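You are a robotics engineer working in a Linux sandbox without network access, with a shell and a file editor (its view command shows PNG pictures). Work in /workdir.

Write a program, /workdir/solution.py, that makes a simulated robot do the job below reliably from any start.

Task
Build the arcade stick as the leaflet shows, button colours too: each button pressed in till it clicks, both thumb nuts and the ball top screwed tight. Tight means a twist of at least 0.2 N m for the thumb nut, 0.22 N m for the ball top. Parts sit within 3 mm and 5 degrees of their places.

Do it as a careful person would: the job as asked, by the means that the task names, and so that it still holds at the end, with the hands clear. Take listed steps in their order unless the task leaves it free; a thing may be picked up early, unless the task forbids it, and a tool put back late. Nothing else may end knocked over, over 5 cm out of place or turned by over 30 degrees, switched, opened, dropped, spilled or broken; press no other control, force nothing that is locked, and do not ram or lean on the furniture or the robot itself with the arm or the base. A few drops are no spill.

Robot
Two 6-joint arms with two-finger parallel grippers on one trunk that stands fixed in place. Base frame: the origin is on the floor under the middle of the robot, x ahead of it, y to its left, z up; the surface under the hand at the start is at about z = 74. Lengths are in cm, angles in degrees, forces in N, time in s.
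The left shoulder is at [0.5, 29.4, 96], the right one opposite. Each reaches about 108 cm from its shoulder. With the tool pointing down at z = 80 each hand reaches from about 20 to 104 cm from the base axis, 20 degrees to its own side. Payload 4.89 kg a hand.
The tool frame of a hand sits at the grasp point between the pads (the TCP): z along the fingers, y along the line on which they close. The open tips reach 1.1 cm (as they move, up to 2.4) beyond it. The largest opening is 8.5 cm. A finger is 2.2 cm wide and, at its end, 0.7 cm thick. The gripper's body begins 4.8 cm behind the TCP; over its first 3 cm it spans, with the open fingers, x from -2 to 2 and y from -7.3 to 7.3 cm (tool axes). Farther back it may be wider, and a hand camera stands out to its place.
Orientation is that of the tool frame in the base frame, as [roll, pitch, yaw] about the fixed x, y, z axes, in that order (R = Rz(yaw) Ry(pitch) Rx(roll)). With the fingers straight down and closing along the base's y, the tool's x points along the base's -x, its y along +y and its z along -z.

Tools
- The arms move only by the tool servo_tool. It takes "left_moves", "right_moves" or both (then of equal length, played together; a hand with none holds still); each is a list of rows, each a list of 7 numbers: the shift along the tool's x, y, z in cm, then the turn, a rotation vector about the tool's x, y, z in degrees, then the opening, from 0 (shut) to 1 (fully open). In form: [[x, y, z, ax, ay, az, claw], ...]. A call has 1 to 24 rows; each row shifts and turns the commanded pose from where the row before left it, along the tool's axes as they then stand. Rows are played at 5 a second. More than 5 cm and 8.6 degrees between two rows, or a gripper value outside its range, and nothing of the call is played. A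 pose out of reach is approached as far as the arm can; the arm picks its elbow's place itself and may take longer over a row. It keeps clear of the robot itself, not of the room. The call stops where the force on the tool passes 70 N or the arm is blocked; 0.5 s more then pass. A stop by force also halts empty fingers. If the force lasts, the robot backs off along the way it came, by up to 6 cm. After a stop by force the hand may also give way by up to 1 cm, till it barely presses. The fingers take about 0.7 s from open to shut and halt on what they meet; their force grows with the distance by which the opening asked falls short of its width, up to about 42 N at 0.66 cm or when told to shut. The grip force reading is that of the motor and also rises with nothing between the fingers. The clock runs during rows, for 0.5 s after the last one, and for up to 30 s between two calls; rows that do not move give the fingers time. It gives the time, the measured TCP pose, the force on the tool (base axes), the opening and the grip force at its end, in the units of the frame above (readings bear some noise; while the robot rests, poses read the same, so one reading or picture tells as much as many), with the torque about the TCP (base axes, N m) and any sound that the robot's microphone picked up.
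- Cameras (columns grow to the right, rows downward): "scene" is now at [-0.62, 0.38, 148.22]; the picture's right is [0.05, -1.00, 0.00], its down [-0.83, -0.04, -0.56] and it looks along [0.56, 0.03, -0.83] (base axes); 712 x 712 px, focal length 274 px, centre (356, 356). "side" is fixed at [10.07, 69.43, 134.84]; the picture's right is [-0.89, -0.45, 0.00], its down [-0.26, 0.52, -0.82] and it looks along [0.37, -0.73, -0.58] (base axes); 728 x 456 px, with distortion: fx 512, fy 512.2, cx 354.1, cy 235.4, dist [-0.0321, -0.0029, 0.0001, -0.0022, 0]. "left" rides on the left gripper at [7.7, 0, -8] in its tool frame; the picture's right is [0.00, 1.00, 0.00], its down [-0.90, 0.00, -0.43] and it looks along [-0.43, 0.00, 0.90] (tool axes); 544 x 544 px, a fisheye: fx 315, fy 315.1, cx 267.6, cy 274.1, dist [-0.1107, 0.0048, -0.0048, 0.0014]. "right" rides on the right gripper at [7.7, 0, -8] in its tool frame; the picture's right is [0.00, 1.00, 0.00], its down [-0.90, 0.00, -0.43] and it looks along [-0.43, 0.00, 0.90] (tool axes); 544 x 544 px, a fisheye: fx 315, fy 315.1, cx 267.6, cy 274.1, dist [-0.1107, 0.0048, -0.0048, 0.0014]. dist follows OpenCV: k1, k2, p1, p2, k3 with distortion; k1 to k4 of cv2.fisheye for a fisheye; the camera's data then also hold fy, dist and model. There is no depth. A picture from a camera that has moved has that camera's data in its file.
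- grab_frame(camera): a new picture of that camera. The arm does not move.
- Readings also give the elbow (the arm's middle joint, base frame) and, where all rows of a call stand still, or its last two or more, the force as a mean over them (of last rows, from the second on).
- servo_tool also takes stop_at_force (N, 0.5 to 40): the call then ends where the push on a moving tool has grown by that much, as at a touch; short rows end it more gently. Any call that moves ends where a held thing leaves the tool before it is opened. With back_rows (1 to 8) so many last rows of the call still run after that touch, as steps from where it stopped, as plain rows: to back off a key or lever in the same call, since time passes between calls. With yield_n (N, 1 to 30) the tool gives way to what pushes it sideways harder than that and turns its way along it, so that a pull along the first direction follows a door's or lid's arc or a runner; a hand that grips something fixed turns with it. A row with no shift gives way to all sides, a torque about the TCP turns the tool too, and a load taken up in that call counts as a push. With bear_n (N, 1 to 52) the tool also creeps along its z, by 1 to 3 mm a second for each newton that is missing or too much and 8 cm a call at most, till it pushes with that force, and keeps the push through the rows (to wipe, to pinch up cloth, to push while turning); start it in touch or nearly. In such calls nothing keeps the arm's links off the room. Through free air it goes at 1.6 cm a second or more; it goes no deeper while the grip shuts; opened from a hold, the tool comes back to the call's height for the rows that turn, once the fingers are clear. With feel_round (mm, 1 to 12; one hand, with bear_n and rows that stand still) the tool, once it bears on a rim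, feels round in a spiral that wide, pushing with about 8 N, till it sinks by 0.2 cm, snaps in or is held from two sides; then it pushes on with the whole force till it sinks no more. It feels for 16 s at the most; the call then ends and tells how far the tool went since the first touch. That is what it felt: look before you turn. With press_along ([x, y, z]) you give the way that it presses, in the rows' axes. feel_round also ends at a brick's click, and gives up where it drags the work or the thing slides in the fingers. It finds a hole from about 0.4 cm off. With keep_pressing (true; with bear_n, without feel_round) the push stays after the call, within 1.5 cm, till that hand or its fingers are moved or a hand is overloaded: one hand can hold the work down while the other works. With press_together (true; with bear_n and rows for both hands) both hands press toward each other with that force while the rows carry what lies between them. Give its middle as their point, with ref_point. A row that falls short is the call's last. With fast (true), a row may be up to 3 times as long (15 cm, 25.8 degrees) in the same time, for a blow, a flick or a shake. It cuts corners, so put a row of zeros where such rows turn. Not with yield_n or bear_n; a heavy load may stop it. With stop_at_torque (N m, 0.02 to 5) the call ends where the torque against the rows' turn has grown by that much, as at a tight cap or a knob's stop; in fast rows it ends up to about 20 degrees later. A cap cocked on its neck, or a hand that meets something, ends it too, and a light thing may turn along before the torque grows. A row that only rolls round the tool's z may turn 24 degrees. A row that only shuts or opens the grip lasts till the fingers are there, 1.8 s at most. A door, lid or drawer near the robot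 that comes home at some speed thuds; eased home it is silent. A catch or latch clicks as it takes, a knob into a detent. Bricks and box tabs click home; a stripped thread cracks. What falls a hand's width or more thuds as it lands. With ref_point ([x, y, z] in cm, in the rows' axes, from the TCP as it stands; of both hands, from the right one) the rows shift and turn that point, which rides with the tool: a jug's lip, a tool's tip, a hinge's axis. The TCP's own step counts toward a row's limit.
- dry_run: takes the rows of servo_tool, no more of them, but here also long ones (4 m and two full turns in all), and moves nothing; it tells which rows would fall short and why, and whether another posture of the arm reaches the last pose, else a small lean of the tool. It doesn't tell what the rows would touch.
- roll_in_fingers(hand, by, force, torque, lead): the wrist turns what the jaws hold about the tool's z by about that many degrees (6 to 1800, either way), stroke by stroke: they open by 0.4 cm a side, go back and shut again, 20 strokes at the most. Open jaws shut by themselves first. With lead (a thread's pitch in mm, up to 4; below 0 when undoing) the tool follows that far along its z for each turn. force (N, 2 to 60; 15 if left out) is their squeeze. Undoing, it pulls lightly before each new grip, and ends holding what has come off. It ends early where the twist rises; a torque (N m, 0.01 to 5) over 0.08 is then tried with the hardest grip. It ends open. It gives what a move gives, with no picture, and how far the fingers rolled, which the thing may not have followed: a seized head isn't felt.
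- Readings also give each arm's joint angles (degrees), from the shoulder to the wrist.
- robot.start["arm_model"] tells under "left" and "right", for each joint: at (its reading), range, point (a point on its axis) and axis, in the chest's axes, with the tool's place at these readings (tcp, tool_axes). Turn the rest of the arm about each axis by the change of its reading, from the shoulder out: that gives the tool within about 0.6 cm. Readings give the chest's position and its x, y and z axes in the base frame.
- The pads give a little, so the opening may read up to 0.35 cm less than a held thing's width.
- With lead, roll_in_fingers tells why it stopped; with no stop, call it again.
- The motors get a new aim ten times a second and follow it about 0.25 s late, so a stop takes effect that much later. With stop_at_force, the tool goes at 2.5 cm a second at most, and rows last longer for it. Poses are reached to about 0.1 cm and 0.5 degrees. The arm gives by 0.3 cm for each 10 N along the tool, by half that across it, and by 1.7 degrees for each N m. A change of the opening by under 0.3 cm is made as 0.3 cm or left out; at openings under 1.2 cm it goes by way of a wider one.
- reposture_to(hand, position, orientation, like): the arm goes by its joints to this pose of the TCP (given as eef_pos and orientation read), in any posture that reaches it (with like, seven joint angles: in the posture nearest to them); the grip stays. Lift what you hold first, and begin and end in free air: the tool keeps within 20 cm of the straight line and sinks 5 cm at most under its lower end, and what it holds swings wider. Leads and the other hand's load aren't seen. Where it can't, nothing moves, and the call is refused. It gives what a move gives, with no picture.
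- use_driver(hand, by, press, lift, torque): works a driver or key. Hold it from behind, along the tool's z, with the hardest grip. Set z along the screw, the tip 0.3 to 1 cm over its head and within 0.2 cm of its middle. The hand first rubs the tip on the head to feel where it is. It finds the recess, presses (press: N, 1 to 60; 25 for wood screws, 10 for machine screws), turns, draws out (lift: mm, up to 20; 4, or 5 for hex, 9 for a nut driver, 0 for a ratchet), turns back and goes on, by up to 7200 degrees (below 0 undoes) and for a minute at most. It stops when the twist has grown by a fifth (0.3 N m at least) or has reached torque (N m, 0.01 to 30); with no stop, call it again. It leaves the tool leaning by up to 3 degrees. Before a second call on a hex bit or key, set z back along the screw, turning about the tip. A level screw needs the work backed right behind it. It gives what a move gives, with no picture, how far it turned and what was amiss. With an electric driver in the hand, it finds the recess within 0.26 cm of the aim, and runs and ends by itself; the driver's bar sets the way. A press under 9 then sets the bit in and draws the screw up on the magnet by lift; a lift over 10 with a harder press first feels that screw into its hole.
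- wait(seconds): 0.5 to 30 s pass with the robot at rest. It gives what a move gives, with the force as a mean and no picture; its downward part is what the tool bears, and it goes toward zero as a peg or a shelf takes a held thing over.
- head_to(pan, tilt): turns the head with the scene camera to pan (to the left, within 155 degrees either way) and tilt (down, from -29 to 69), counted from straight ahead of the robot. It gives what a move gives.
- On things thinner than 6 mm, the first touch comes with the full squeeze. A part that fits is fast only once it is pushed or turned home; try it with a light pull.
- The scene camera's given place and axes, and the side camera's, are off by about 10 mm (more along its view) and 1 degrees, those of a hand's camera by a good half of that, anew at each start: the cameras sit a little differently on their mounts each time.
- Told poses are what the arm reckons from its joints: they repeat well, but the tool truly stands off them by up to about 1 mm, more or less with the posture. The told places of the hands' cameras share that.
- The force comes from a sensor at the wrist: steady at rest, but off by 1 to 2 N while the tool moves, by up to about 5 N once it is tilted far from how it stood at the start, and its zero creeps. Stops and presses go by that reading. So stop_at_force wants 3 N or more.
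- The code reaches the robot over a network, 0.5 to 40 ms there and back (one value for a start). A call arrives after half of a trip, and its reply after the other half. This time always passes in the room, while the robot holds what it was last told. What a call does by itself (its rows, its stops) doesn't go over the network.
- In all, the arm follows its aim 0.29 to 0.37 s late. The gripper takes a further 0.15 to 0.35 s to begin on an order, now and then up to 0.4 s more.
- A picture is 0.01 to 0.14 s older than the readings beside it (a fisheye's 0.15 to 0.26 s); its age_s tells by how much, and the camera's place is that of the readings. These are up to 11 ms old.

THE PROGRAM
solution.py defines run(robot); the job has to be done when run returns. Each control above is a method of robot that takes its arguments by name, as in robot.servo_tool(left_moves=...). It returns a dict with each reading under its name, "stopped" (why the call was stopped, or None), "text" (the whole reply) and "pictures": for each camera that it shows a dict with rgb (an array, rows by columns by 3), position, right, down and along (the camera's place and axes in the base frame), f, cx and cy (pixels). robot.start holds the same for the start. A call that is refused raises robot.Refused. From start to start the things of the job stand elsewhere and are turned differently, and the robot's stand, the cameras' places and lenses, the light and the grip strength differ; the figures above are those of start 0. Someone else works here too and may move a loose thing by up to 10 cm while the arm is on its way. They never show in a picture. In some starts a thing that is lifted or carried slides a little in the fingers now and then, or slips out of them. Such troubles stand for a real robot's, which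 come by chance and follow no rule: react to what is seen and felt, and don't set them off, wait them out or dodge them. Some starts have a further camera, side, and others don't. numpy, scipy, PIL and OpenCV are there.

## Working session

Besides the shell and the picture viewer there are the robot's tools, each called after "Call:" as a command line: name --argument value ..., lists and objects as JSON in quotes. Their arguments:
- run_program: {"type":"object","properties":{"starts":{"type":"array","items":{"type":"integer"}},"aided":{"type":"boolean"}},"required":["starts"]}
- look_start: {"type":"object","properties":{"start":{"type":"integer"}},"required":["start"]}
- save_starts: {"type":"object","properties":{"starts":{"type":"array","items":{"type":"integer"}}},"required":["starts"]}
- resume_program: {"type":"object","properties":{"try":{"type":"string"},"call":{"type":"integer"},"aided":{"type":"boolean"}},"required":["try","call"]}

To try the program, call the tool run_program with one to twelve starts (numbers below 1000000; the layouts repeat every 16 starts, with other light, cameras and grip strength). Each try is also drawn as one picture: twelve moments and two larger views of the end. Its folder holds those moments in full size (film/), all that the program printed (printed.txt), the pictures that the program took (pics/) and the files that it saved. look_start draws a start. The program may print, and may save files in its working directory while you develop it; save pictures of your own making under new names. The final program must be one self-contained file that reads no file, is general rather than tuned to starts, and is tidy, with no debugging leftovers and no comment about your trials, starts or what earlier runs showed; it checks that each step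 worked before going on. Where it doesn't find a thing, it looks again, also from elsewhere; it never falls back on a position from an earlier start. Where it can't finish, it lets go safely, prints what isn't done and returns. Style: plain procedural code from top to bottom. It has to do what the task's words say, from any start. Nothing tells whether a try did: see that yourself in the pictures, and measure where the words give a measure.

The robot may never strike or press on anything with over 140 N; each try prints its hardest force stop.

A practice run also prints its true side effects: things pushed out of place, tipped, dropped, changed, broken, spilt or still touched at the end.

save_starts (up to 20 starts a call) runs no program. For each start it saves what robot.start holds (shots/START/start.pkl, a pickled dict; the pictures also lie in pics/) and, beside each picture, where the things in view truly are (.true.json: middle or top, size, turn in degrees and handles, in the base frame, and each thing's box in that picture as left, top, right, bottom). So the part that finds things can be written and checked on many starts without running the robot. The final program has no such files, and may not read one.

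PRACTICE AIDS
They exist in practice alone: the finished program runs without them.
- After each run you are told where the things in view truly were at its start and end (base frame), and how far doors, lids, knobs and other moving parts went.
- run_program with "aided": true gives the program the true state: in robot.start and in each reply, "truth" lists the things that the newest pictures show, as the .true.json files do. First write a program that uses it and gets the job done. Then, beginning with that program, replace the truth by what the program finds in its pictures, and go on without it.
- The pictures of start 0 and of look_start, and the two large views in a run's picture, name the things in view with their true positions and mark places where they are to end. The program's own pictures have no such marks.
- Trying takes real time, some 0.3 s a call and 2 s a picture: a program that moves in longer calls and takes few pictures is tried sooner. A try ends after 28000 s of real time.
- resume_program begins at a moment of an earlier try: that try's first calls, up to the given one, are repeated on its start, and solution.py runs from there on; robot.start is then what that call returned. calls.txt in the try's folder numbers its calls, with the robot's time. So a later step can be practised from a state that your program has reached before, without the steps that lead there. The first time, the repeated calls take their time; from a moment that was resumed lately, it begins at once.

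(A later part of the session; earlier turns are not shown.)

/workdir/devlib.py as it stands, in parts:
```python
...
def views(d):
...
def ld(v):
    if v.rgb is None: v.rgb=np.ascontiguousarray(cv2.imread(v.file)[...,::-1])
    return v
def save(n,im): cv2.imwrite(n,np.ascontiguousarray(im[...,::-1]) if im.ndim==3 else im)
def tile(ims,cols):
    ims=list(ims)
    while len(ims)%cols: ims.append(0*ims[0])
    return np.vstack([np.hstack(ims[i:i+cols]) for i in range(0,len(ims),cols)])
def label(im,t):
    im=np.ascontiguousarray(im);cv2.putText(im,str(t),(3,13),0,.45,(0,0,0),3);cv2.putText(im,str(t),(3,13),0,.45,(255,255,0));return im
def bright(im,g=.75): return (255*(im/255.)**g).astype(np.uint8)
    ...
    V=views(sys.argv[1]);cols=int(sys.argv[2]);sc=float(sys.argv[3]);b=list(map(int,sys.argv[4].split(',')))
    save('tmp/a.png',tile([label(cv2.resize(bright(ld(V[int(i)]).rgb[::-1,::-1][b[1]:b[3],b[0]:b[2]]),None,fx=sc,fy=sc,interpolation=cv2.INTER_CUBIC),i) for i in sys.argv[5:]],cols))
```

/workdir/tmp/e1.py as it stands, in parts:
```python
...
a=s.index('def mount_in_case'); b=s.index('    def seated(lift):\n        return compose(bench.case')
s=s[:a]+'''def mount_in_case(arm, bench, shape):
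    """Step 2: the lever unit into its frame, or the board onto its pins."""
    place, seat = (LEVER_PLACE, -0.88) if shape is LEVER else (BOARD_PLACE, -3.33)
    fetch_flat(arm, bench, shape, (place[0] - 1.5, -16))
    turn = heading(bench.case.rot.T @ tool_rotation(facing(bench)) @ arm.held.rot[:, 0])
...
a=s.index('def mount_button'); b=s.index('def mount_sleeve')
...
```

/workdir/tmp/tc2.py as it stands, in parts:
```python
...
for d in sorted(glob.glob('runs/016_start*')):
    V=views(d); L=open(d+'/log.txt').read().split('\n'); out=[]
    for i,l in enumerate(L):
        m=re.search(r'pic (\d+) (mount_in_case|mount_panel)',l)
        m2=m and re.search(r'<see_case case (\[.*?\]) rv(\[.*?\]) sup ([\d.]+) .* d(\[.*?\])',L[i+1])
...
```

Call:
run_program --starts '[96,97,98,99,100,101,102,103,104,105,106,107]' --aided true

```text
start 96: the program ran to its end; ended at 143 s after 116 calls; force stops 0; side effects: none; picture: runs/017_start96/film.png
truly, at the start (base frame, cm): encoder board middle [40.0, 3.5, 75.2], turned -90.0 degrees; lever unit middle [34.6, 13.3, 78.6], turned -5.0 degrees; top panel middle [51.5, 30.5, 76.6], turned 0.0 degrees; shaft sleeve middle [44.1, -3.2, 76.2], turned 37.0 degrees; dust washer middle [44.2, -26.5, 75.7], turned -90.0 degrees; thumb nut middle [43.8, -20.5, 75.3], turned -55.0 degrees; thumb nut middle [36.4, -7.7, 75.3], turned -123.0 degrees; ball top middle [35.3, -17.8, 76.3], turned -64.0 degrees; blue arcade button middle [56.6, -20.0, 76.0], turned -90.0 degrees; blue arcade button middle [47.3, -31.7, 76.0], turned 79.0 degrees; red arcade button middle [62.8, -13.5, 76.0], turned -90.0 degrees; red arcade button middle [50.4, -20.0, 76.0], turned -90.0 degrees; yellow arcade button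 middle [72.2, -23.4, 75.4], turned -12.0 degrees; yellow arcade button middle [48.1, -12.9, 76.0], turned -173.0 degrees; green arcade button middle [56.6, -26.5, 76.0], turned -90.0 degrees; green arcade button middle [62.8, -20.0, 76.0], turned -90.0 degrees
truly, at the end (base frame, cm): encoder board middle [56.0, 1.0, 76.4], turned -90.0 degrees; lever unit middle [55.5, 12.5, 79.3], turned 0.0 degrees; top panel middle [56.0, 5.0, 79.5], turned -90.0 degrees; shaft sleeve middle [44.1, -3.2, 76.2], turned 37.0 degrees; dust washer middle [44.2, -26.5, 75.7], turned -90.0 degrees; thumb nut middle [43.8, -20.5, 75.3], turned -55.0 degrees; thumb nut middle [36.4, -7.7, 75.3], turned -123.0 degrees; ball top middle [35.3, -17.8, 76.3], turned -64.0 degrees; blue arcade button middle [56.6, -20.0, 76.0], turned -90.0 degrees; blue arcade button middle [47.3, -31.7, 76.0], turned 79.0 degrees; red arcade button middle [62.8, -13.5, 76.0], turned -90.0 degrees; red arcade button middle [50.4, -20.0, 76.0], turned -90.0 degrees; yellow arcade button middle [72.2, -23.4, 75.4], turned -12.0 degrees; yellow arcade button middle [48.1, -12.9, 76.0], turned -173.0 degrees; green arcade button middle [56.6, -26.5, 76.0], turned -90.0 degrees; green arcade button middle [62.8, -20.0, 76.0], turned -90.0 degrees
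[#45] DROP lever unit 6 16 [43.6 12.8 86.1]
[#46] lever unit: the lever unit slipped out of the fingers
[#116] END

start 97: the program ran to its end; ended at 145 s after 109 calls; force stops 0; side effects: none; picture: runs/017_start97/film.png
truly, at the start (base frame, cm): encoder board middle [35.0, -1.5, 75.2], turned -90.0 degrees; lever unit middle [37.8, 8.1, 78.6], turned -157.0 degrees; top panel middle [46.5, 25.5, 76.6], turned 0.0 degrees; shaft sleeve middle [39.4, -2.4, 76.2], turned 143.0 degrees; dust washer middle [39.2, -31.5, 75.7], turned -90.0 degrees; thumb nut middle [40.5, -5.9, 75.3], turned 93.0 degrees; thumb nut middle [29.0, -17.1, 75.3], turned 99.0 degrees; ball top middle [38.0, -14.5, 76.3], turned 12.0 degrees; blue arcade button middle [51.6, -25.0, 76.0], turned -90.0 degrees; blue arcade button middle [33.3, -30.0, 76.0], turned -145.0 degrees; red arcade button middle [60.6, -16.9, 76.0], turned -117.0 degrees; red arcade button middle [52.5, -18.6, 76.0], turned -100.0 degrees; yellow arcade button middle [59.1, -38.5, 76.0], turned 44.0 degrees; yellow arcade button middle [43.8, -20.6, 76.0], turned -163.0 degrees; green arcade button middle [51.6, -31.5, 76.0], turned -90.0 degrees; green arcade button middle [57.8, -25.0, 76.0], turned -90.0 degrees
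truly, at the end (base frame, cm): encoder board middle [51.0, -3.9, 76.4], turned -90.0 degrees; lever unit middle [50.5, 7.5, 79.3], turned -180.0 degrees; top panel middle [51.0, 0.0, 79.5], turned -90.0 degrees; shaft sleeve middle [39.4, -2.4, 76.2], turned 143.0 degrees; dust washer middle [39.2, -31.5, 75.7], turned -90.0 degrees; thumb nut middle [40.5, -5.9, 75.3], turned 93.0 degrees; thumb nut middle [29.0, -17.1, 75.3], turned 99.0 degrees; ball top middle [38.0, -14.5, 76.3], turned 12.0 degrees; blue arcade button middle [51.6, -25.0, 76.0], turned -90.0 degrees; blue arcade button middle [33.3, -30.0, 76.0], turned -145.0 degrees; red arcade button middle [60.6, -16.9, 76.0], turned -117.0 degrees; red arcade button middle [52.5, -18.6, 76.0], turned -100.0 degrees; yellow arcade button middle [59.1, -38.5, 76.0], turned 44.0 degrees; yellow arcade button middle [43.8, -20.6, 76.0], turned -163.0 degrees; green arcade button middle [51.6, -31.5, 76.0], turned -90.0 degrees; green arcade button middle [57.8, -25.0, 76.0], turned -90.0 degrees
[#87] DROP top panel 3 20 [48.5 26.2 87. ]
[#88] top panel: the top panel slipped out of the fingers
[#109] END

start 98: the program ran to its end; ended at 135 s after 139 calls; force stops 0; side effects: none; picture: runs/017_start98/film.png
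truly, at the start (base frame, cm): encoder board middle [43.5, 9.0, 75.2], turned -110.0 degrees; lever unit middle [43.3, 21.3, 78.6], turned 75.0 degrees; top panel middle [51.5, 35.5, 76.6], turned 0.0 degrees; shaft sleeve middle [31.9, -12.0, 74.6], turned -86.0 degrees; dust washer middle [44.2, -21.5, 75.7], turned -90.0 degrees; thumb nut middle [32.9, -6.3, 75.0], turned 36.0 degrees; thumb nut middle [37.0, -1.0, 75.3], turned -90.0 degrees; ball top middle [34.4, -20.1, 76.3], turned -110.0 degrees; blue arcade button middle [45.4, -15.0, 76.0], turned 88.0 degrees; blue arcade button middle [41.9, -31.2, 75.7], turned 172.0 degrees; red arcade button middle [60.9, -11.7, 76.0], turned 163.0 degrees; red arcade button middle [34.7, 6.2, 76.0], turned -167.0 degrees; yellow arcade button middle [68.8, -28.0, 75.6], turned -125.0 degrees; yellow arcade button middle [48.6, -6.8, 76.0], turned -95.0 degrees; green arcade button middle [56.6, -18.8, 76.0], turned -15.0 degrees; green arcade button middle [54.0, -12.8, 76.0], turned -117.0 degrees
truly, at the end (base frame, cm): encoder board middle [43.5, 9.0, 75.2], turned -110.0 degrees; lever unit middle [56.1, 15.2, 77.6], turned 47.0 degrees; top panel middle [51.5, 35.5, 76.6], turned 0.0 degrees; shaft sleeve middle [31.9, -12.0, 74.6], turned -86.0 degrees; dust washer middle [44.2, -21.5, 75.7], turned -90.0 degrees; thumb nut middle [32.9, -6.3, 75.0], turned 36.0 degrees; thumb nut middle [37.0, -1.0, 75.3], turned -90.0 degrees; ball top middle [34.4, -20.1, 76.3], turned -110.0 degrees; blue arcade button middle [45.4, -15.0, 76.0], turned 88.0 degrees; blue arcade button middle [41.9, -31.2, 75.7], turned 172.0 degrees; red arcade button middle [60.9, -11.7, 76.0], turned 163.0 degrees; red arcade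 button middle [34.7, 6.2, 76.0], turned -167.0 degrees; yellow arcade button middle [68.8, -28.0, 75.6], turned -125.0 degrees; yellow arcade button middle [48.6, -6.8, 76.0], turned -95.0 degrees; green arcade button middle [56.6, -18.8, 76.0], turned -15.0 degrees; green arcade button middle [54.0, -12.8, 76.0], turned -117.0 degrees
[#42] DROP lever unit 6 14 [50.6 19.1 86.1]
[#43] lever unit: the lever unit slipped out of the fingers
[#67] lever unit: the lever unit was not found
[#91] lever unit: the lever unit was not found
[#115] lever unit: the lever unit was not found
[#139] lever unit: the lever unit was not found
[#139] Not done: lever unit, encoder board, top panel, clear the way, find the small parts, thumb nut, thumb nut, white button, black button, white button, blue button, red button, yellow button, green button, blue button, red button, yellow button, green button, check the buttons, shaft sleeve, dust washer, ball top, clear the way
[#139] cpu 18 s, real 228 s

start 99: the program ran to its end; ended at 124 s after 100 calls; force stops 0; side effects: none; picture: runs/017_start99/film.png
truly, at the start (base frame, cm): encoder board middle [30.0, 3.5, 75.2], turned -90.0 degrees; lever unit middle [25.9, 14.8, 78.6], turned -172.0 degrees; top panel middle [41.5, 30.5, 76.6], turned 0.0 degrees; shaft sleeve middle [23.7, 1.8, 76.2], turned 135.0 degrees; dust washer middle [34.2, -26.5, 75.7], turned -90.0 degrees; thumb nut middle [29.7, -7.7, 75.3], turned -89.0 degrees; thumb nut middle [34.9, 1.9, 75.3], turned 10.0 degrees; ball top middle [24.6, -13.4, 76.3], turned -144.0 degrees; blue arcade button middle [40.1, -20.1, 76.0], turned -9.0 degrees; blue arcade button middle [28.3, -29.6, 76.0], turned 6.0 degrees; red arcade button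 middle [52.8, -13.5, 76.0], turned -90.0 degrees; red arcade button middle [24.5, -4.2, 76.0], turned -89.0 degrees; yellow arcade button middle [60.0, -26.7, 75.4], turned 12.0 degrees; yellow arcade button middle [40.4, -13.5, 76.0], turned -90.0 degrees; green arcade button middle [46.9, -23.0, 76.0], turned -130.0 degrees; green arcade button middle [52.8, -20.0, 76.0], turned -90.0 degrees
truly, at the end (base frame, cm): encoder board middle [46.0, 1.1, 76.4], turned -90.0 degrees; lever unit middle [45.5, 12.5, 79.3], turned 180.0 degrees; top panel middle [46.0, 5.0, 80.9], turned -92.0 degrees; shaft sleeve middle [23.7, 1.8, 76.2], turned 135.0 degrees; dust washer middle [34.2, -26.5, 75.7], turned -90.0 degrees; thumb nut middle [29.7, -7.7, 75.3], turned -89.0 degrees; thumb nut middle [34.9, 1.9, 75.3], turned 10.0 degrees; ball top middle [24.6, -13.4, 76.3], turned -144.0 degrees; blue arcade button middle [40.1, -20.1, 76.0], turned -9.0 degrees; blue arcade button middle [28.3, -29.6, 76.0], turned 6.0 degrees; red arcade button middle [52.8, -13.5, 76.0], turned -90.0 degrees; red arcade button middle [24.5, -4.2, 76.0], turned -89.0 degrees; yellow arcade button middle [60.0, -26.7, 75.4], turned 12.0 degrees; yellow arcade button middle [40.4, -13.5, 76.0], turned -90.0 degrees; green arcade button middle [46.9, -23.0, 76.0], turned -130.0 degrees; green arcade button middle [52.8, -20.0, 76.0], turned -90.0 degrees
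[#89] DROP top panel 17 20 [46.6  3.  86.2]
[#90] top panel: the top panel slipped out of the fingers
[#94] top panel: the case is not where it was
[#96] top panel: the case is not where it was
[#98] top panel: the case is not where it was
[#100] top panel: the case is not where it was
[#100] Not done: top panel, clear the way, find the small parts, thumb nut, thumb nut, white button, black button, white button, blue button, red button, yellow button, green button, blue button, red button, yellow button, green button, check the buttons, shaft sleeve, dust washer, ball top, clear the way
[#100] cpu 8 s, real 194 s

start 100: the program ran to its end; ended at 134 s after 141 calls; force stops 0; side effects: none; picture: runs/017_start100/film.png
truly, at the start (base frame, cm): encoder board middle [40.0, 3.5, 75.2], turned -90.0 degrees; lever unit middle [43.5, 11.8, 78.6], turned -9.0 degrees; top panel middle [51.5, 30.5, 76.6], turned 0.0 degrees; shaft sleeve middle [35.7, -0.8, 76.2], turned -177.0 degrees; dust washer middle [44.2, -26.5, 75.7], turned -90.0 degrees; thumb nut middle [45.1, -0.3, 75.3], turned -160.0 degrees; thumb nut middle [32.9, -5.5, 75.0], turned -67.0 degrees; ball top middle [34.0, -21.3, 76.3], turned -63.0 degrees; blue arcade button middle [56.6, -20.0, 76.0], turned -90.0 degrees; blue arcade button middle [50.4, -26.5, 76.0], turned -90.0 degrees; red arcade button middle [64.8, -12.0, 76.0], turned 148.0 degrees; red arcade button middle [50.4, -20.0, 76.0], turned -90.0 degrees; yellow arcade button middle [63.7, -32.2, 76.0], turned -14.0 degrees; yellow arcade button middle [50.4, -13.5, 76.0], turned -90.0 degrees; green arcade button middle [56.6, -26.5, 76.0], turned -90.0 degrees; green arcade button middle [34.7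, -15.4, 76.0], turned 162.0 degrees
truly, at the end (base frame, cm): encoder board middle [40.0, 3.5, 75.2], turned -90.0 degrees; lever unit middle [55.3, 12.5, 79.8], turned 0.0 degrees; top panel middle [51.5, 30.5, 76.6], turned 0.0 degrees; shaft sleeve middle [35.7, -0.8, 76.2], turned -177.0 degrees; dust washer middle [44.2, -26.5, 75.7], turned -90.0 degrees; thumb nut middle [45.1, -0.3, 75.3], turned -160.0 degrees; thumb nut middle [32.9, -5.5, 75.0], turned -67.0 degrees; ball top middle [34.0, -21.3, 76.3], turned -63.0 degrees; blue arcade button middle [56.6, -20.0, 76.0], turned -90.0 degrees; blue arcade button middle [50.4, -26.5, 76.0], turned -90.0 degrees; red arcade button middle [64.8, -12.0, 76.0], turned 148.0 degrees; red arcade button middle [50.4, -20.0, 76.0], turned -90.0 degrees; yellow arcade button middle [63.7, -32.2, 76.0], turned -14.0 degrees; yellow arcade button middle [50.4, -13.5, 76.0], turned -90.0 degrees; green arcade button middle [56.6, -26.5, 76.0], turned -90.0 degrees; green arcade button middle [34.7, -15.4, 76.0], turned 162.0 degrees
[#42] DROP lever unit 7 13 [55.2 12.5 86.1]
[#43] lever unit: the lever unit slipped out of the fingers
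[#69] lever unit: the lever unit was not found
[#93] lever unit: the lever unit was not found
[#117] lever unit: the lever unit was not found
[#141] lever unit: the lever unit was not found
[#141] Not done: lever unit, encoder board, top panel, clear the way, find the small parts, thumb nut, thumb nut, white button, black button, white button, blue button, red button, yellow button, green button, blue button, red button, yellow button, green button, check the buttons, shaft sleeve, dust washer, ball top, clear the way
[#141] cpu 18 s, real 228 s

start 101: the program ran to its end; ended at 151 s after 106 calls; force stops 0; side effects: none; picture: runs/017_start101/film.png
truly, at the start (base frame, cm): encoder board middle [48.0, 7.0, 75.2], turned -93.0 degrees; lever unit middle [50.0, 19.5, 78.6], turned -90.0 degrees; top panel middle [61.5, 35.5, 76.6], turned 0.0 degrees; shaft sleeve middle [54.7, 10.4, 76.2], turned 63.0 degrees; dust washer middle [54.2, -21.5, 75.7], turned -90.0 degrees; thumb nut middle [49.1, -1.0, 75.3], turned 57.0 degrees; thumb nut middle [42.6, 4.6, 74.8], turned -88.0 degrees; ball top middle [44.7, -14.8, 76.3], turned 122.0 degrees; blue arcade button middle [66.6, -15.0, 76.0], turned -90.0 degrees; blue arcade button middle [47.7, -25.5, 76.0], turned 140.0 degrees; red arcade button middle [70.1, -5.9, 76.0], turned -178.0 degrees; red arcade button middle [52.1, -14.6, 76.0], turned 103.0 degrees; yellow arcade button middle [82.2, -22.5, 75.4], turned 136.0 degrees; yellow arcade button middle [60.4, -8.5, 76.0], turned -90.0 degrees; green arcade button middle [66.6, -21.5, 76.0], turned -90.0 degrees; green arcade button middle [76.1, -12.0, 76.0], turned 103.0 degrees
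truly, at the end (base frame, cm): encoder board middle [66.0, 6.0, 76.4], turned -90.0 degrees; lever unit middle [65.5, 17.5, 79.3], turned -91.0 degrees; top panel middle [66.0, 10.1, 80.3], turned -90.0 degrees; shaft sleeve middle [54.7, 10.4, 76.2], turned 63.0 degrees; dust washer middle [54.2, -21.5, 75.7], turned -90.0 degrees; thumb nut middle [49.1, -1.0, 75.3], turned 57.0 degrees; thumb nut middle [42.6, 4.6, 74.8], turned -88.0 degrees; ball top middle [44.7, -14.8, 76.3], turned 122.0 degrees; blue arcade button middle [66.6, -15.0, 76.0], turned -90.0 degrees; blue arcade button middle [47.7, -25.5, 76.0], turned 140.0 degrees; red arcade button middle [70.1, -5.9, 76.0], turned -178.0 degrees; red arcade button middle [52.1, -14.6, 76.0], turned 103.0 degrees; yellow arcade button middle [82.2, -22.5, 75.4], turned 136.0 degrees; yellow arcade button middle [60.4, -8.5, 76.0], turned -90.0 degrees; green arcade button middle [66.6, -21.5, 76.0], turned -90.0 degrees; green arcade button middle [76.1, -12.0, 76.0], turned 103.0 degrees
[#95] DROP top panel 18 20 [66.7  7.9 85.8]
[#96] top panel: the top panel slipped out of the fingers
[#100] top panel: the case is not where it was
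[#102] top panel: the case is not where it was
[#104] top panel: the case is not where it was
[#106] top panel: the case is not where it was
[#106] Not done: top panel, clear the way, find the small parts, thumb nut, thumb nut, white button, black button, white button, blue button, red button, yellow button, green button, blue button, red button, yellow button, green button, check the buttons, shaft sleeve, dust washer, ball top, clear the way
[#106] cpu 9 s, real 230 s

start 102: the program ran to its end; ended at 149 s after 109 calls; force stops 0; side effects: none; picture: runs/017_start102/film.png
truly, at the start (base frame, cm): encoder board middle [40.0, 8.5, 75.2], turned -90.0 degrees; lever unit middle [41.8, 16.9, 78.6], turned 79.0 degrees; top panel middle [51.5, 35.5, 76.6], turned 0.0 degrees; shaft sleeve middle [44.1, 5.1, 76.2], turned 72.0 degrees; dust washer middle [44.2, -21.5, 75.7], turned -90.0 degrees; thumb nut middle [33.8, 3.5, 75.3], turned -33.0 degrees; thumb nut middle [35.3, -5.0, 75.3], turned -118.0 degrees; ball top middle [37.3, -12.9, 76.3], turned -171.0 degrees; blue arcade button middle [56.6, -15.0, 76.0], turned -90.0 degrees; blue arcade button middle [43.1, -28.6, 76.0], turned -67.0 degrees; red arcade button middle [64.5, -9.7, 76.0], turned -173.0 degrees; red arcade button middle [50.4, -15.0, 76.0], turned -90.0 degrees; yellow arcade button middle [65.9, -22.4, 76.0], turned 86.0 degrees; yellow arcade button middle [50.4, -8.5, 76.0], turned -90.0 degrees; green arcade button middle [56.6, -21.5, 76.0], turned -90.0 degrees; green arcade button middle [62.8, -15.0, 76.0], turned -90.0 degrees
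truly, at the end (base frame, cm): encoder board middle [56.0, 6.1, 76.4], turned -90.0 degrees; lever unit middle [55.5, 17.5, 79.3], turned 180.0 degrees; top panel middle [56.0, 10.0, 79.5], turned -90.0 degrees; shaft sleeve middle [44.1, 5.1, 76.2], turned 72.0 degrees; dust washer middle [44.2, -21.5, 75.7], turned -90.0 degrees; thumb nut middle [33.8, 3.5, 75.3], turned -33.0 degrees; thumb nut middle [35.3, -5.0, 75.3], turned -118.0 degrees; ball top middle [37.3, -12.9, 76.3], turned -171.0 degrees; blue arcade button middle [56.6, -15.0, 76.0], turned -90.0 degrees; blue arcade button middle [43.1, -28.6, 76.0], turned -67.0 degrees; red arcade button middle [64.5, -9.7, 76.0], turned -173.0 degrees; red arcade button middle [50.4, -15.0, 76.0], turned -90.0 degrees; yellow arcade button middle [65.9, -22.4, 76.0], turned 86.0 degrees; yellow arcade button middle [50.4, -8.5, 76.0], turned -90.0 degrees; green arcade button middle [56.6, -21.5, 76.0], turned -90.0 degrees; green arcade button middle [62.8, -15.0, 76.0], turned -90.0 degrees
[#87] DROP top panel 3 20 [53.6 36.3 87.1]
[#88] top panel: the top panel slipped out of the fingers
[#109] END

start 103: the program ran to its end; ended at 135 s after 142 calls; force stops 0; side effects: none; picture: runs/017_start103/film.png
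truly, at the start (base frame, cm): encoder board middle [32.1, 9.7, 75.2], turned 56.0 degrees; lever unit middle [31.0, 21.5, 78.6], turned 99.0 degrees; top panel middle [41.5, 35.5, 76.6], turned 0.0 degrees; shaft sleeve middle [23.8, -10.4, 76.2], turned -66.0 degrees; dust washer middle [34.2, -21.5, 75.7], turned -90.0 degrees; thumb nut middle [33.4, -3.6, 75.3], turned 71.0 degrees; thumb nut middle [25.5, -4.5, 75.3], turned 42.0 degrees; ball top middle [28.0, -15.0, 76.6], turned -90.0 degrees; blue arcade button middle [46.6, -15.0, 76.0], turned -90.0 degrees; blue arcade button middle [25.4, -20.7, 76.0], turned -118.0 degrees; red arcade button middle [53.8, -5.6, 76.0], turned 5.0 degrees; red arcade button middle [40.4, -15.0, 76.0], turned -90.0 degrees; yellow arcade button middle [61.5, -21.5, 75.4], turned 149.0 degrees; yellow arcade button middle [40.9, -6.5, 76.0], turned -154.0 degrees; green arcade button middle [46.6, -21.5, 76.0], turned -90.0 degrees; green arcade button middle [52.8, -15.0, 76.0], turned -90.0 degrees
truly, at the end (base frame, cm): encoder board middle [32.1, 9.7, 75.2], turned 56.0 degrees; lever unit middle [42.4, 18.4, 80.2], turned 163.0 degrees; top panel middle [41.5, 35.5, 76.6], turned 0.0 degrees; shaft sleeve middle [23.8, -10.4, 76.2], turned -66.0 degrees; dust washer middle [34.2, -21.5, 75.7], turned -90.0 degrees; thumb nut middle [33.4, -3.6, 75.3], turned 71.0 degrees; thumb nut middle [25.5, -4.5, 75.3], turned 42.0 degrees; ball top middle [28.0, -15.0, 76.6], turned -90.0 degrees; blue arcade button middle [46.6, -15.0, 76.0], turned -90.0 degrees; blue arcade button middle [25.4, -20.7, 76.0], turned -118.0 degrees; red arcade button middle [53.8, -5.6, 76.0], turned 5.0 degrees; red arcade button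 middle [40.4, -15.0, 76.0], turned -90.0 degrees; yellow arcade button middle [61.5, -21.5, 75.4], turned 149.0 degrees; yellow arcade button middle [40.9, -6.5, 76.0], turned -154.0 degrees; green arcade button middle [46.6, -21.5, 76.0], turned -90.0 degrees; green arcade button middle [52.8, -15.0, 76.0], turned -90.0 degrees
[#45] DROP lever unit 11 19 [42.7 18.3 86.1]
[#46] lever unit: the lever unit slipped out of the fingers
[#70] lever unit: the lever unit was not found
[#94] lever unit: the lever unit was not found
[#118] lever unit: the lever unit was not found
[#142] lever unit: the lever unit was not found
[#142] Not done: lever unit, encoder board, top panel, clear the way, find the small parts, thumb nut, thumb nut, white button, black button, white button, blue button, red button, yellow button, green button, blue button, red button, yellow button, green button, check the buttons, shaft sleeve, dust washer, ball top, clear the way
[#142] cpu 19 s, real 226 s

start 104: the program ran to its end; ended at 152 s after 119 calls; force stops 0; side effects: none; picture: runs/017_start104/film.png
truly, at the start (base frame, cm): encoder board middle [30.3, 7.1, 75.2], turned 96.0 degrees; lever unit middle [25.6, 22.2, 78.6], turned -33.0 degrees; top panel middle [41.5, 35.5, 76.6], turned 0.0 degrees; shaft sleeve middle [58.2, -0.1, 74.6], turned -100.0 degrees; dust washer middle [34.2, -21.5, 75.7], turned -90.0 degrees; thumb nut middle [40.5, -5.6, 75.3], turned -41.0 degrees; thumb nut middle [29.0, -0.3, 75.3], turned -161.0 degrees; ball top middle [24.7, -12.3, 76.3], turned 135.0 degrees; blue arcade button middle [46.6, -15.0, 76.0], turned -90.0 degrees; blue arcade button middle [23.7, -21.8, 76.0], turned 103.0 degrees; red arcade button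 middle [40.8, -11.3, 76.0], turned 101.0 degrees; red arcade button middle [40.8, -16.4, 76.0], turned -176.0 degrees; yellow arcade button middle [55.4, -21.6, 76.0], turned 145.0 degrees; yellow arcade button middle [22.5, 7.2, 75.8], turned 95.0 degrees; green arcade button middle [46.6, -21.5, 76.0], turned -90.0 degrees; green arcade button middle [57.5, -15.4, 75.8], turned 165.0 degrees
truly, at the end (base frame, cm): encoder board middle [46.0, 6.0, 76.4], turned -90.0 degrees; lever unit middle [45.5, 17.5, 79.3], turned 0.0 degrees; top panel middle [46.0, 10.0, 79.5], turned -90.0 degrees; shaft sleeve middle [58.2, -0.1, 74.6], turned -100.0 degrees; dust washer middle [34.2, -21.5, 75.7], turned -90.0 degrees; thumb nut middle [40.5, -5.6, 75.3], turned -41.0 degrees; thumb nut middle [29.0, -0.3, 75.3], turned -161.0 degrees; ball top middle [24.7, -12.3, 76.3], turned 135.0 degrees; blue arcade button middle [46.6, -15.0, 76.0], turned -90.0 degrees; blue arcade button middle [23.7, -21.8, 76.0], turned 103.0 degrees; red arcade button middle [40.8, -11.3, 76.0], turned 101.0 degrees; red arcade button middle [40.8, -16.4, 76.0], turned -176.0 degrees; yellow arcade button middle [55.4, -21.6, 76.0], turned 145.0 degrees; yellow arcade button middle [22.5, 7.2, 75.8], turned 95.0 degrees; green arcade button middle [46.6, -21.5, 76.0], turned -90.0 degrees; green arcade button middle [57.5, -15.4, 75.8], turned 165.0 degrees
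[#71] DROP encoder board 4 30 [31.1  7.1 83.6]
[#72] encoder board: the encoder board slipped out of the fingers
[#119] END

start 105: the program ran to its end; ended at 134 s after 139 calls; force stops 0; side effects: none; picture: runs/017_start105/film.png
truly, at the start (base frame, cm): encoder board middle [37.0, -0.4, 75.2], turned 160.0 degrees; lever unit middle [32.7, 16.9, 78.6], turned -89.0 degrees; top panel middle [46.5, 30.5, 76.6], turned 0.0 degrees; shaft sleeve middle [33.0, -13.5, 76.2], turned -90.0 degrees; dust washer middle [39.2, -26.5, 75.7], turned -90.0 degrees; thumb nut middle [40.0, -15.2, 75.3], turned -106.0 degrees; thumb nut middle [37.4, -6.8, 75.3], turned -134.0 degrees; ball top middle [28.9, -17.9, 76.3], turned -25.0 degrees; blue arcade button middle [51.6, -20.0, 76.0], turned -90.0 degrees; blue arcade button middle [34.4, -32.9, 76.0], turned -67.0 degrees; red arcade button middle [57.8, -13.5, 76.0], turned -90.0 degrees; red arcade button middle [39.0, -20.6, 76.0], turned -27.0 degrees; yellow arcade button middle [53.3, -34.7, 76.0], turned -90.0 degrees; yellow arcade button middle [45.4, -13.5, 76.0], turned -90.0 degrees; green arcade button middle [51.6, -26.5, 76.0], turned -90.0 degrees; green arcade button middle [59.4, -19.9, 76.0], turned -3.0 degrees
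truly, at the end (base frame, cm): encoder board middle [37.0, -0.4, 75.2], turned 160.0 degrees; lever unit middle [53.9, 13.1, 79.4], turned -94.0 degrees; top panel middle [46.5, 30.5, 76.6], turned 0.0 degrees; shaft sleeve middle [33.0, -13.5, 76.2], turned -90.0 degrees; dust washer middle [39.2, -26.5, 75.7], turned -90.0 degrees; thumb nut middle [40.0, -15.2, 75.3], turned -106.0 degrees; thumb nut middle [37.4, -6.8, 75.3], turned -134.0 degrees; ball top middle [28.9, -17.9, 76.3], turned -25.0 degrees; blue arcade button middle [51.6, -20.0, 76.0], turned -90.0 degrees; blue arcade button middle [34.4, -32.9, 76.0], turned -67.0 degrees; red arcade button middle [57.8, -13.5, 76.0], turned -90.0 degrees; red arcade button middle [39.0, -20.6, 76.0], turned -27.0 degrees; yellow arcade button middle [53.3, -34.7, 76.0], turned -90.0 degrees; yellow arcade button middle [45.4, -13.5, 76.0], turned -90.0 degrees; green arcade button middle [51.6, -26.5, 76.0], turned -90.0 degrees; green arcade button middle [59.4, -19.9, 76.0], turned -3.0 degrees
[#42] DROP lever unit 9 16 [48.  13.3 86.1]
[#43] lever unit: the lever unit slipped out of the fingers
[#67] lever unit: the lever unit was not found
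[#91] lever unit: the lever unit was not found
[#115] lever unit: the lever unit was not found
[#139] lever unit: the lever unit was not found
[#139] Not done: lever unit, encoder board, top panel, clear the way, find the small parts, thumb nut, thumb nut, white button, black button, white button, blue button, red button, yellow button, green button, blue button, red button, yellow button, green button, check the buttons, shaft sleeve, dust washer, ball top, clear the way
[#139] cpu 19 s, real 220 s

start 106: the program ran to its end; ended at 132 s after 142 calls; force stops 0; side effects: none; picture: runs/017_start106/film.png
truly, at the start (base frame, cm): encoder board middle [30.0, 8.5, 75.2], turned -90.0 degrees; lever unit middle [26.1, 17.5, 78.6], turned -31.0 degrees; top panel middle [41.5, 35.5, 76.6], turned 0.0 degrees; shaft sleeve middle [25.8, 8.2, 76.2], turned -32.0 degrees; dust washer middle [34.2, -21.5, 75.7], turned -90.0 degrees; thumb nut middle [22.6, -4.7, 74.9], turned -149.0 degrees; thumb nut middle [27.8, -4.2, 75.3], turned -123.0 degrees; ball top middle [28.0, -15.0, 76.6], turned -90.0 degrees; blue arcade button middle [46.6, -15.0, 76.0], turned -90.0 degrees; blue arcade button middle [46.9, -29.6, 76.0], turned 13.0 degrees; red arcade button middle [51.7, -9.2, 76.0], turned -47.0 degrees; red arcade button middle [40.4, -15.0, 76.0], turned -90.0 degrees; yellow arcade button middle [62.2, -20.1, 75.4], turned -180.0 degrees; yellow arcade button middle [40.4, -8.5, 76.0], turned -90.0 degrees; green arcade button middle [46.6, -21.5, 76.0], turned -90.0 degrees; green arcade button middle [52.8, -15.0, 76.0], turned -90.0 degrees
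truly, at the end (base frame, cm): encoder board middle [30.0, 8.5, 75.2], turned -90.0 degrees; lever unit middle [42.4, 17.6, 80.2], turned -10.0 degrees; top panel middle [41.5, 35.5, 76.6], turned 0.0 degrees; shaft sleeve middle [25.8, 8.2, 76.2], turned -32.0 degrees; dust washer middle [34.2, -21.5, 75.7], turned -90.0 degrees; thumb nut middle [22.6, -4.7, 74.9], turned -149.0 degrees; thumb nut middle [27.8, -4.2, 75.3], turned -123.0 degrees; ball top middle [28.0, -15.0, 76.6], turned -90.0 degrees; blue arcade button middle [46.6, -15.0, 76.0], turned -90.0 degrees; blue arcade button middle [46.9, -29.6, 76.0], turned 13.0 degrees; red arcade button middle [51.7, -9.2, 76.0], turned -47.0 degrees; red arcade button middle [40.4, -15.0, 76.0], turned -90.0 degrees; yellow arcade button middle [62.2, -20.1, 75.4], turned -180.0 degrees; yellow arcade button middle [40.4, -8.5, 76.0], turned -90.0 degrees; green arcade button middle [46.6, -21.5, 76.0], turned -90.0 degrees; green arcade button middle [52.8, -15.0, 76.0], turned -90.0 degrees
[#45] DROP lever unit 9 16 [42.6 17.6 86.1]
[#46] lever unit: the lever unit slipped out of the fingers
[#70] lever unit: the lever unit was not found
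[#94] lever unit: the lever unit was not found
[#118] lever unit: the lever unit was not found
[#142] lever unit: the lever unit was not found
[#142] Not done: lever unit, encoder board, top panel, clear the way, find the small parts, thumb nut, thumb nut, white button, black button, white button, blue button, red button, yellow button, green button, blue button, red button, yellow button, green button, check the buttons, shaft sleeve, dust washer, ball top, clear the way
[#142] cpu 19 s, real 220 s

start 107: the program ran to its end; ended at 159 s after 140 calls; force stops 0; side effects: none; picture: runs/017_start107/film.png
truly, at the start (base frame, cm): encoder board middle [40.0, 8.5, 75.2], turned -90.0 degrees; lever unit middle [38.8, 20.2, 78.6], turned 20.0 degrees; top panel middle [51.5, 35.5, 76.6], turned 0.0 degrees; shaft sleeve middle [33.8, -14.1, 76.2], turned 132.0 degrees; dust washer middle [44.2, -21.5, 75.7], turned -90.0 degrees; thumb nut middle [37.6, -12.7, 75.3], turned 174.0 degrees; thumb nut middle [34.2, 10.1, 75.3], turned 127.0 degrees; ball top middle [43.5, -14.0, 76.3], turned 80.0 degrees; blue arcade button middle [56.6, -15.0, 76.0], turned -90.0 degrees; blue arcade button middle [37.6, -28.2, 76.0], turned 172.0 degrees; red arcade button middle [64.3, -6.8, 76.0], turned 131.0 degrees; red arcade button middle [49.3, -14.1, 76.0], turned 138.0 degrees; yellow arcade button middle [67.6, -23.3, 75.7], turned -154.0 degrees; yellow arcade button middle [43.6, -1.9, 76.0], turned -112.0 degrees; green arcade button middle [56.6, -21.5, 76.0], turned -90.0 degrees; green arcade button middle [62.8, -15.0, 76.0], turned -90.0 degrees
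truly, at the end (base frame, cm): encoder board middle [56.0, 6.0, 76.4], turned -90.0 degrees; lever unit middle [55.5, 17.5, 79.3], turned 90.0 degrees; top panel middle [53.5, 17.9, 80.5], turned -68.0 degrees; shaft sleeve middle [33.8, -14.1, 76.2], turned 132.0 degrees; dust washer middle [44.2, -21.5, 75.7], turned -90.0 degrees; thumb nut middle [37.6, -12.7, 75.3], turned 175.0 degrees; thumb nut middle [34.2, 10.1, 75.3], turned 127.0 degrees; ball top middle [43.5, -14.0, 76.3], turned 80.0 degrees; blue arcade button middle [56.6, -15.0, 76.0], turned -90.0 degrees; blue arcade button middle [37.6, -28.2, 76.0], turned 172.0 degrees; red arcade button middle [64.3, -6.8, 76.0], turned 131.0 degrees; red arcade button middle [49.3, -14.1, 76.0], turned 138.0 degrees; yellow arcade button middle [67.6, -23.3, 75.7], turned -154.0 degrees; yellow arcade button middle [43.6, -1.9, 76.0], turned -111.0 degrees; green arcade button middle [56.6, -21.5, 76.0], turned -90.0 degrees; green arcade button middle [62.8, -15.0, 76.0], turned -90.0 degrees
[#89] DROP top panel 12 20 [55.8 15.3 87. ]
[#90] top panel: the top panel slipped out of the fingers
[#92] top panel: the case is not where it was
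[#115] top panel: the top panel was not found
[#117] top panel: the case is not where it was
[#140] top panel: the top panel was not found
[#140] Not done: top panel, clear the way, find the small parts, thumb nut, thumb nut, white button, black button, white button, blue button, red button, yellow button, green button, blue button, red button, yellow button, green button, check the buttons, shaft sleeve, dust washer, ball top, clear the way
[#140] cpu 16 s, real 252 s
```

```bash
cd /workdir && for s in 98 100 103 105 106 99 101 107; do grep -A1 "DROP" runs/017_start$s/log.txt | head -0; echo $s $(grep TRUTH runs/017_start$s/log.txt | grep -o "\(lever unit\|top panel\) [^;]*" | tail -1); done; cat > tmp/td.py <<'E'
from devlib import *
import re
ims=[]
for s in (98,100,103,105,106,99,101,107):
    d='runs/017_start%d'%s; V=views(d); L=open(d+'/log.txt').read()
    i=int(re.search(r'pic (\d+)',L[L.index('DROP'):])[1])
    ims.append(label(cv2.resize(bright(ld(V[i]).rgb[::-1,::-1]),None,fx=.75,fy=.75,interpolation=cv2.INTER_AREA),'%d:%d'%(s,i)))
save('tmp/a.png',tile(ims,4))
E
./py tmp/td.py
```

```text
98 lever unit [56.1, 15.2, 77.6] y47 t121
100 lever unit [55.3, 12.5, 79.8] y0 t13
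103 lever unit [42.4, 18.4, 80.2] y163 t4
105 lever unit [53.9, 13.1, 79.4] y-94 t74
106 lever unit [42.4, 17.6, 80.2] y-10 t6
99 top panel [46.0, 5.0, 80.9] y-92 t6
101 top panel [66.0, 10.1, 80.3] y-90 t5
107 top panel [53.5, 17.9, 80.5] y-68 t6
```

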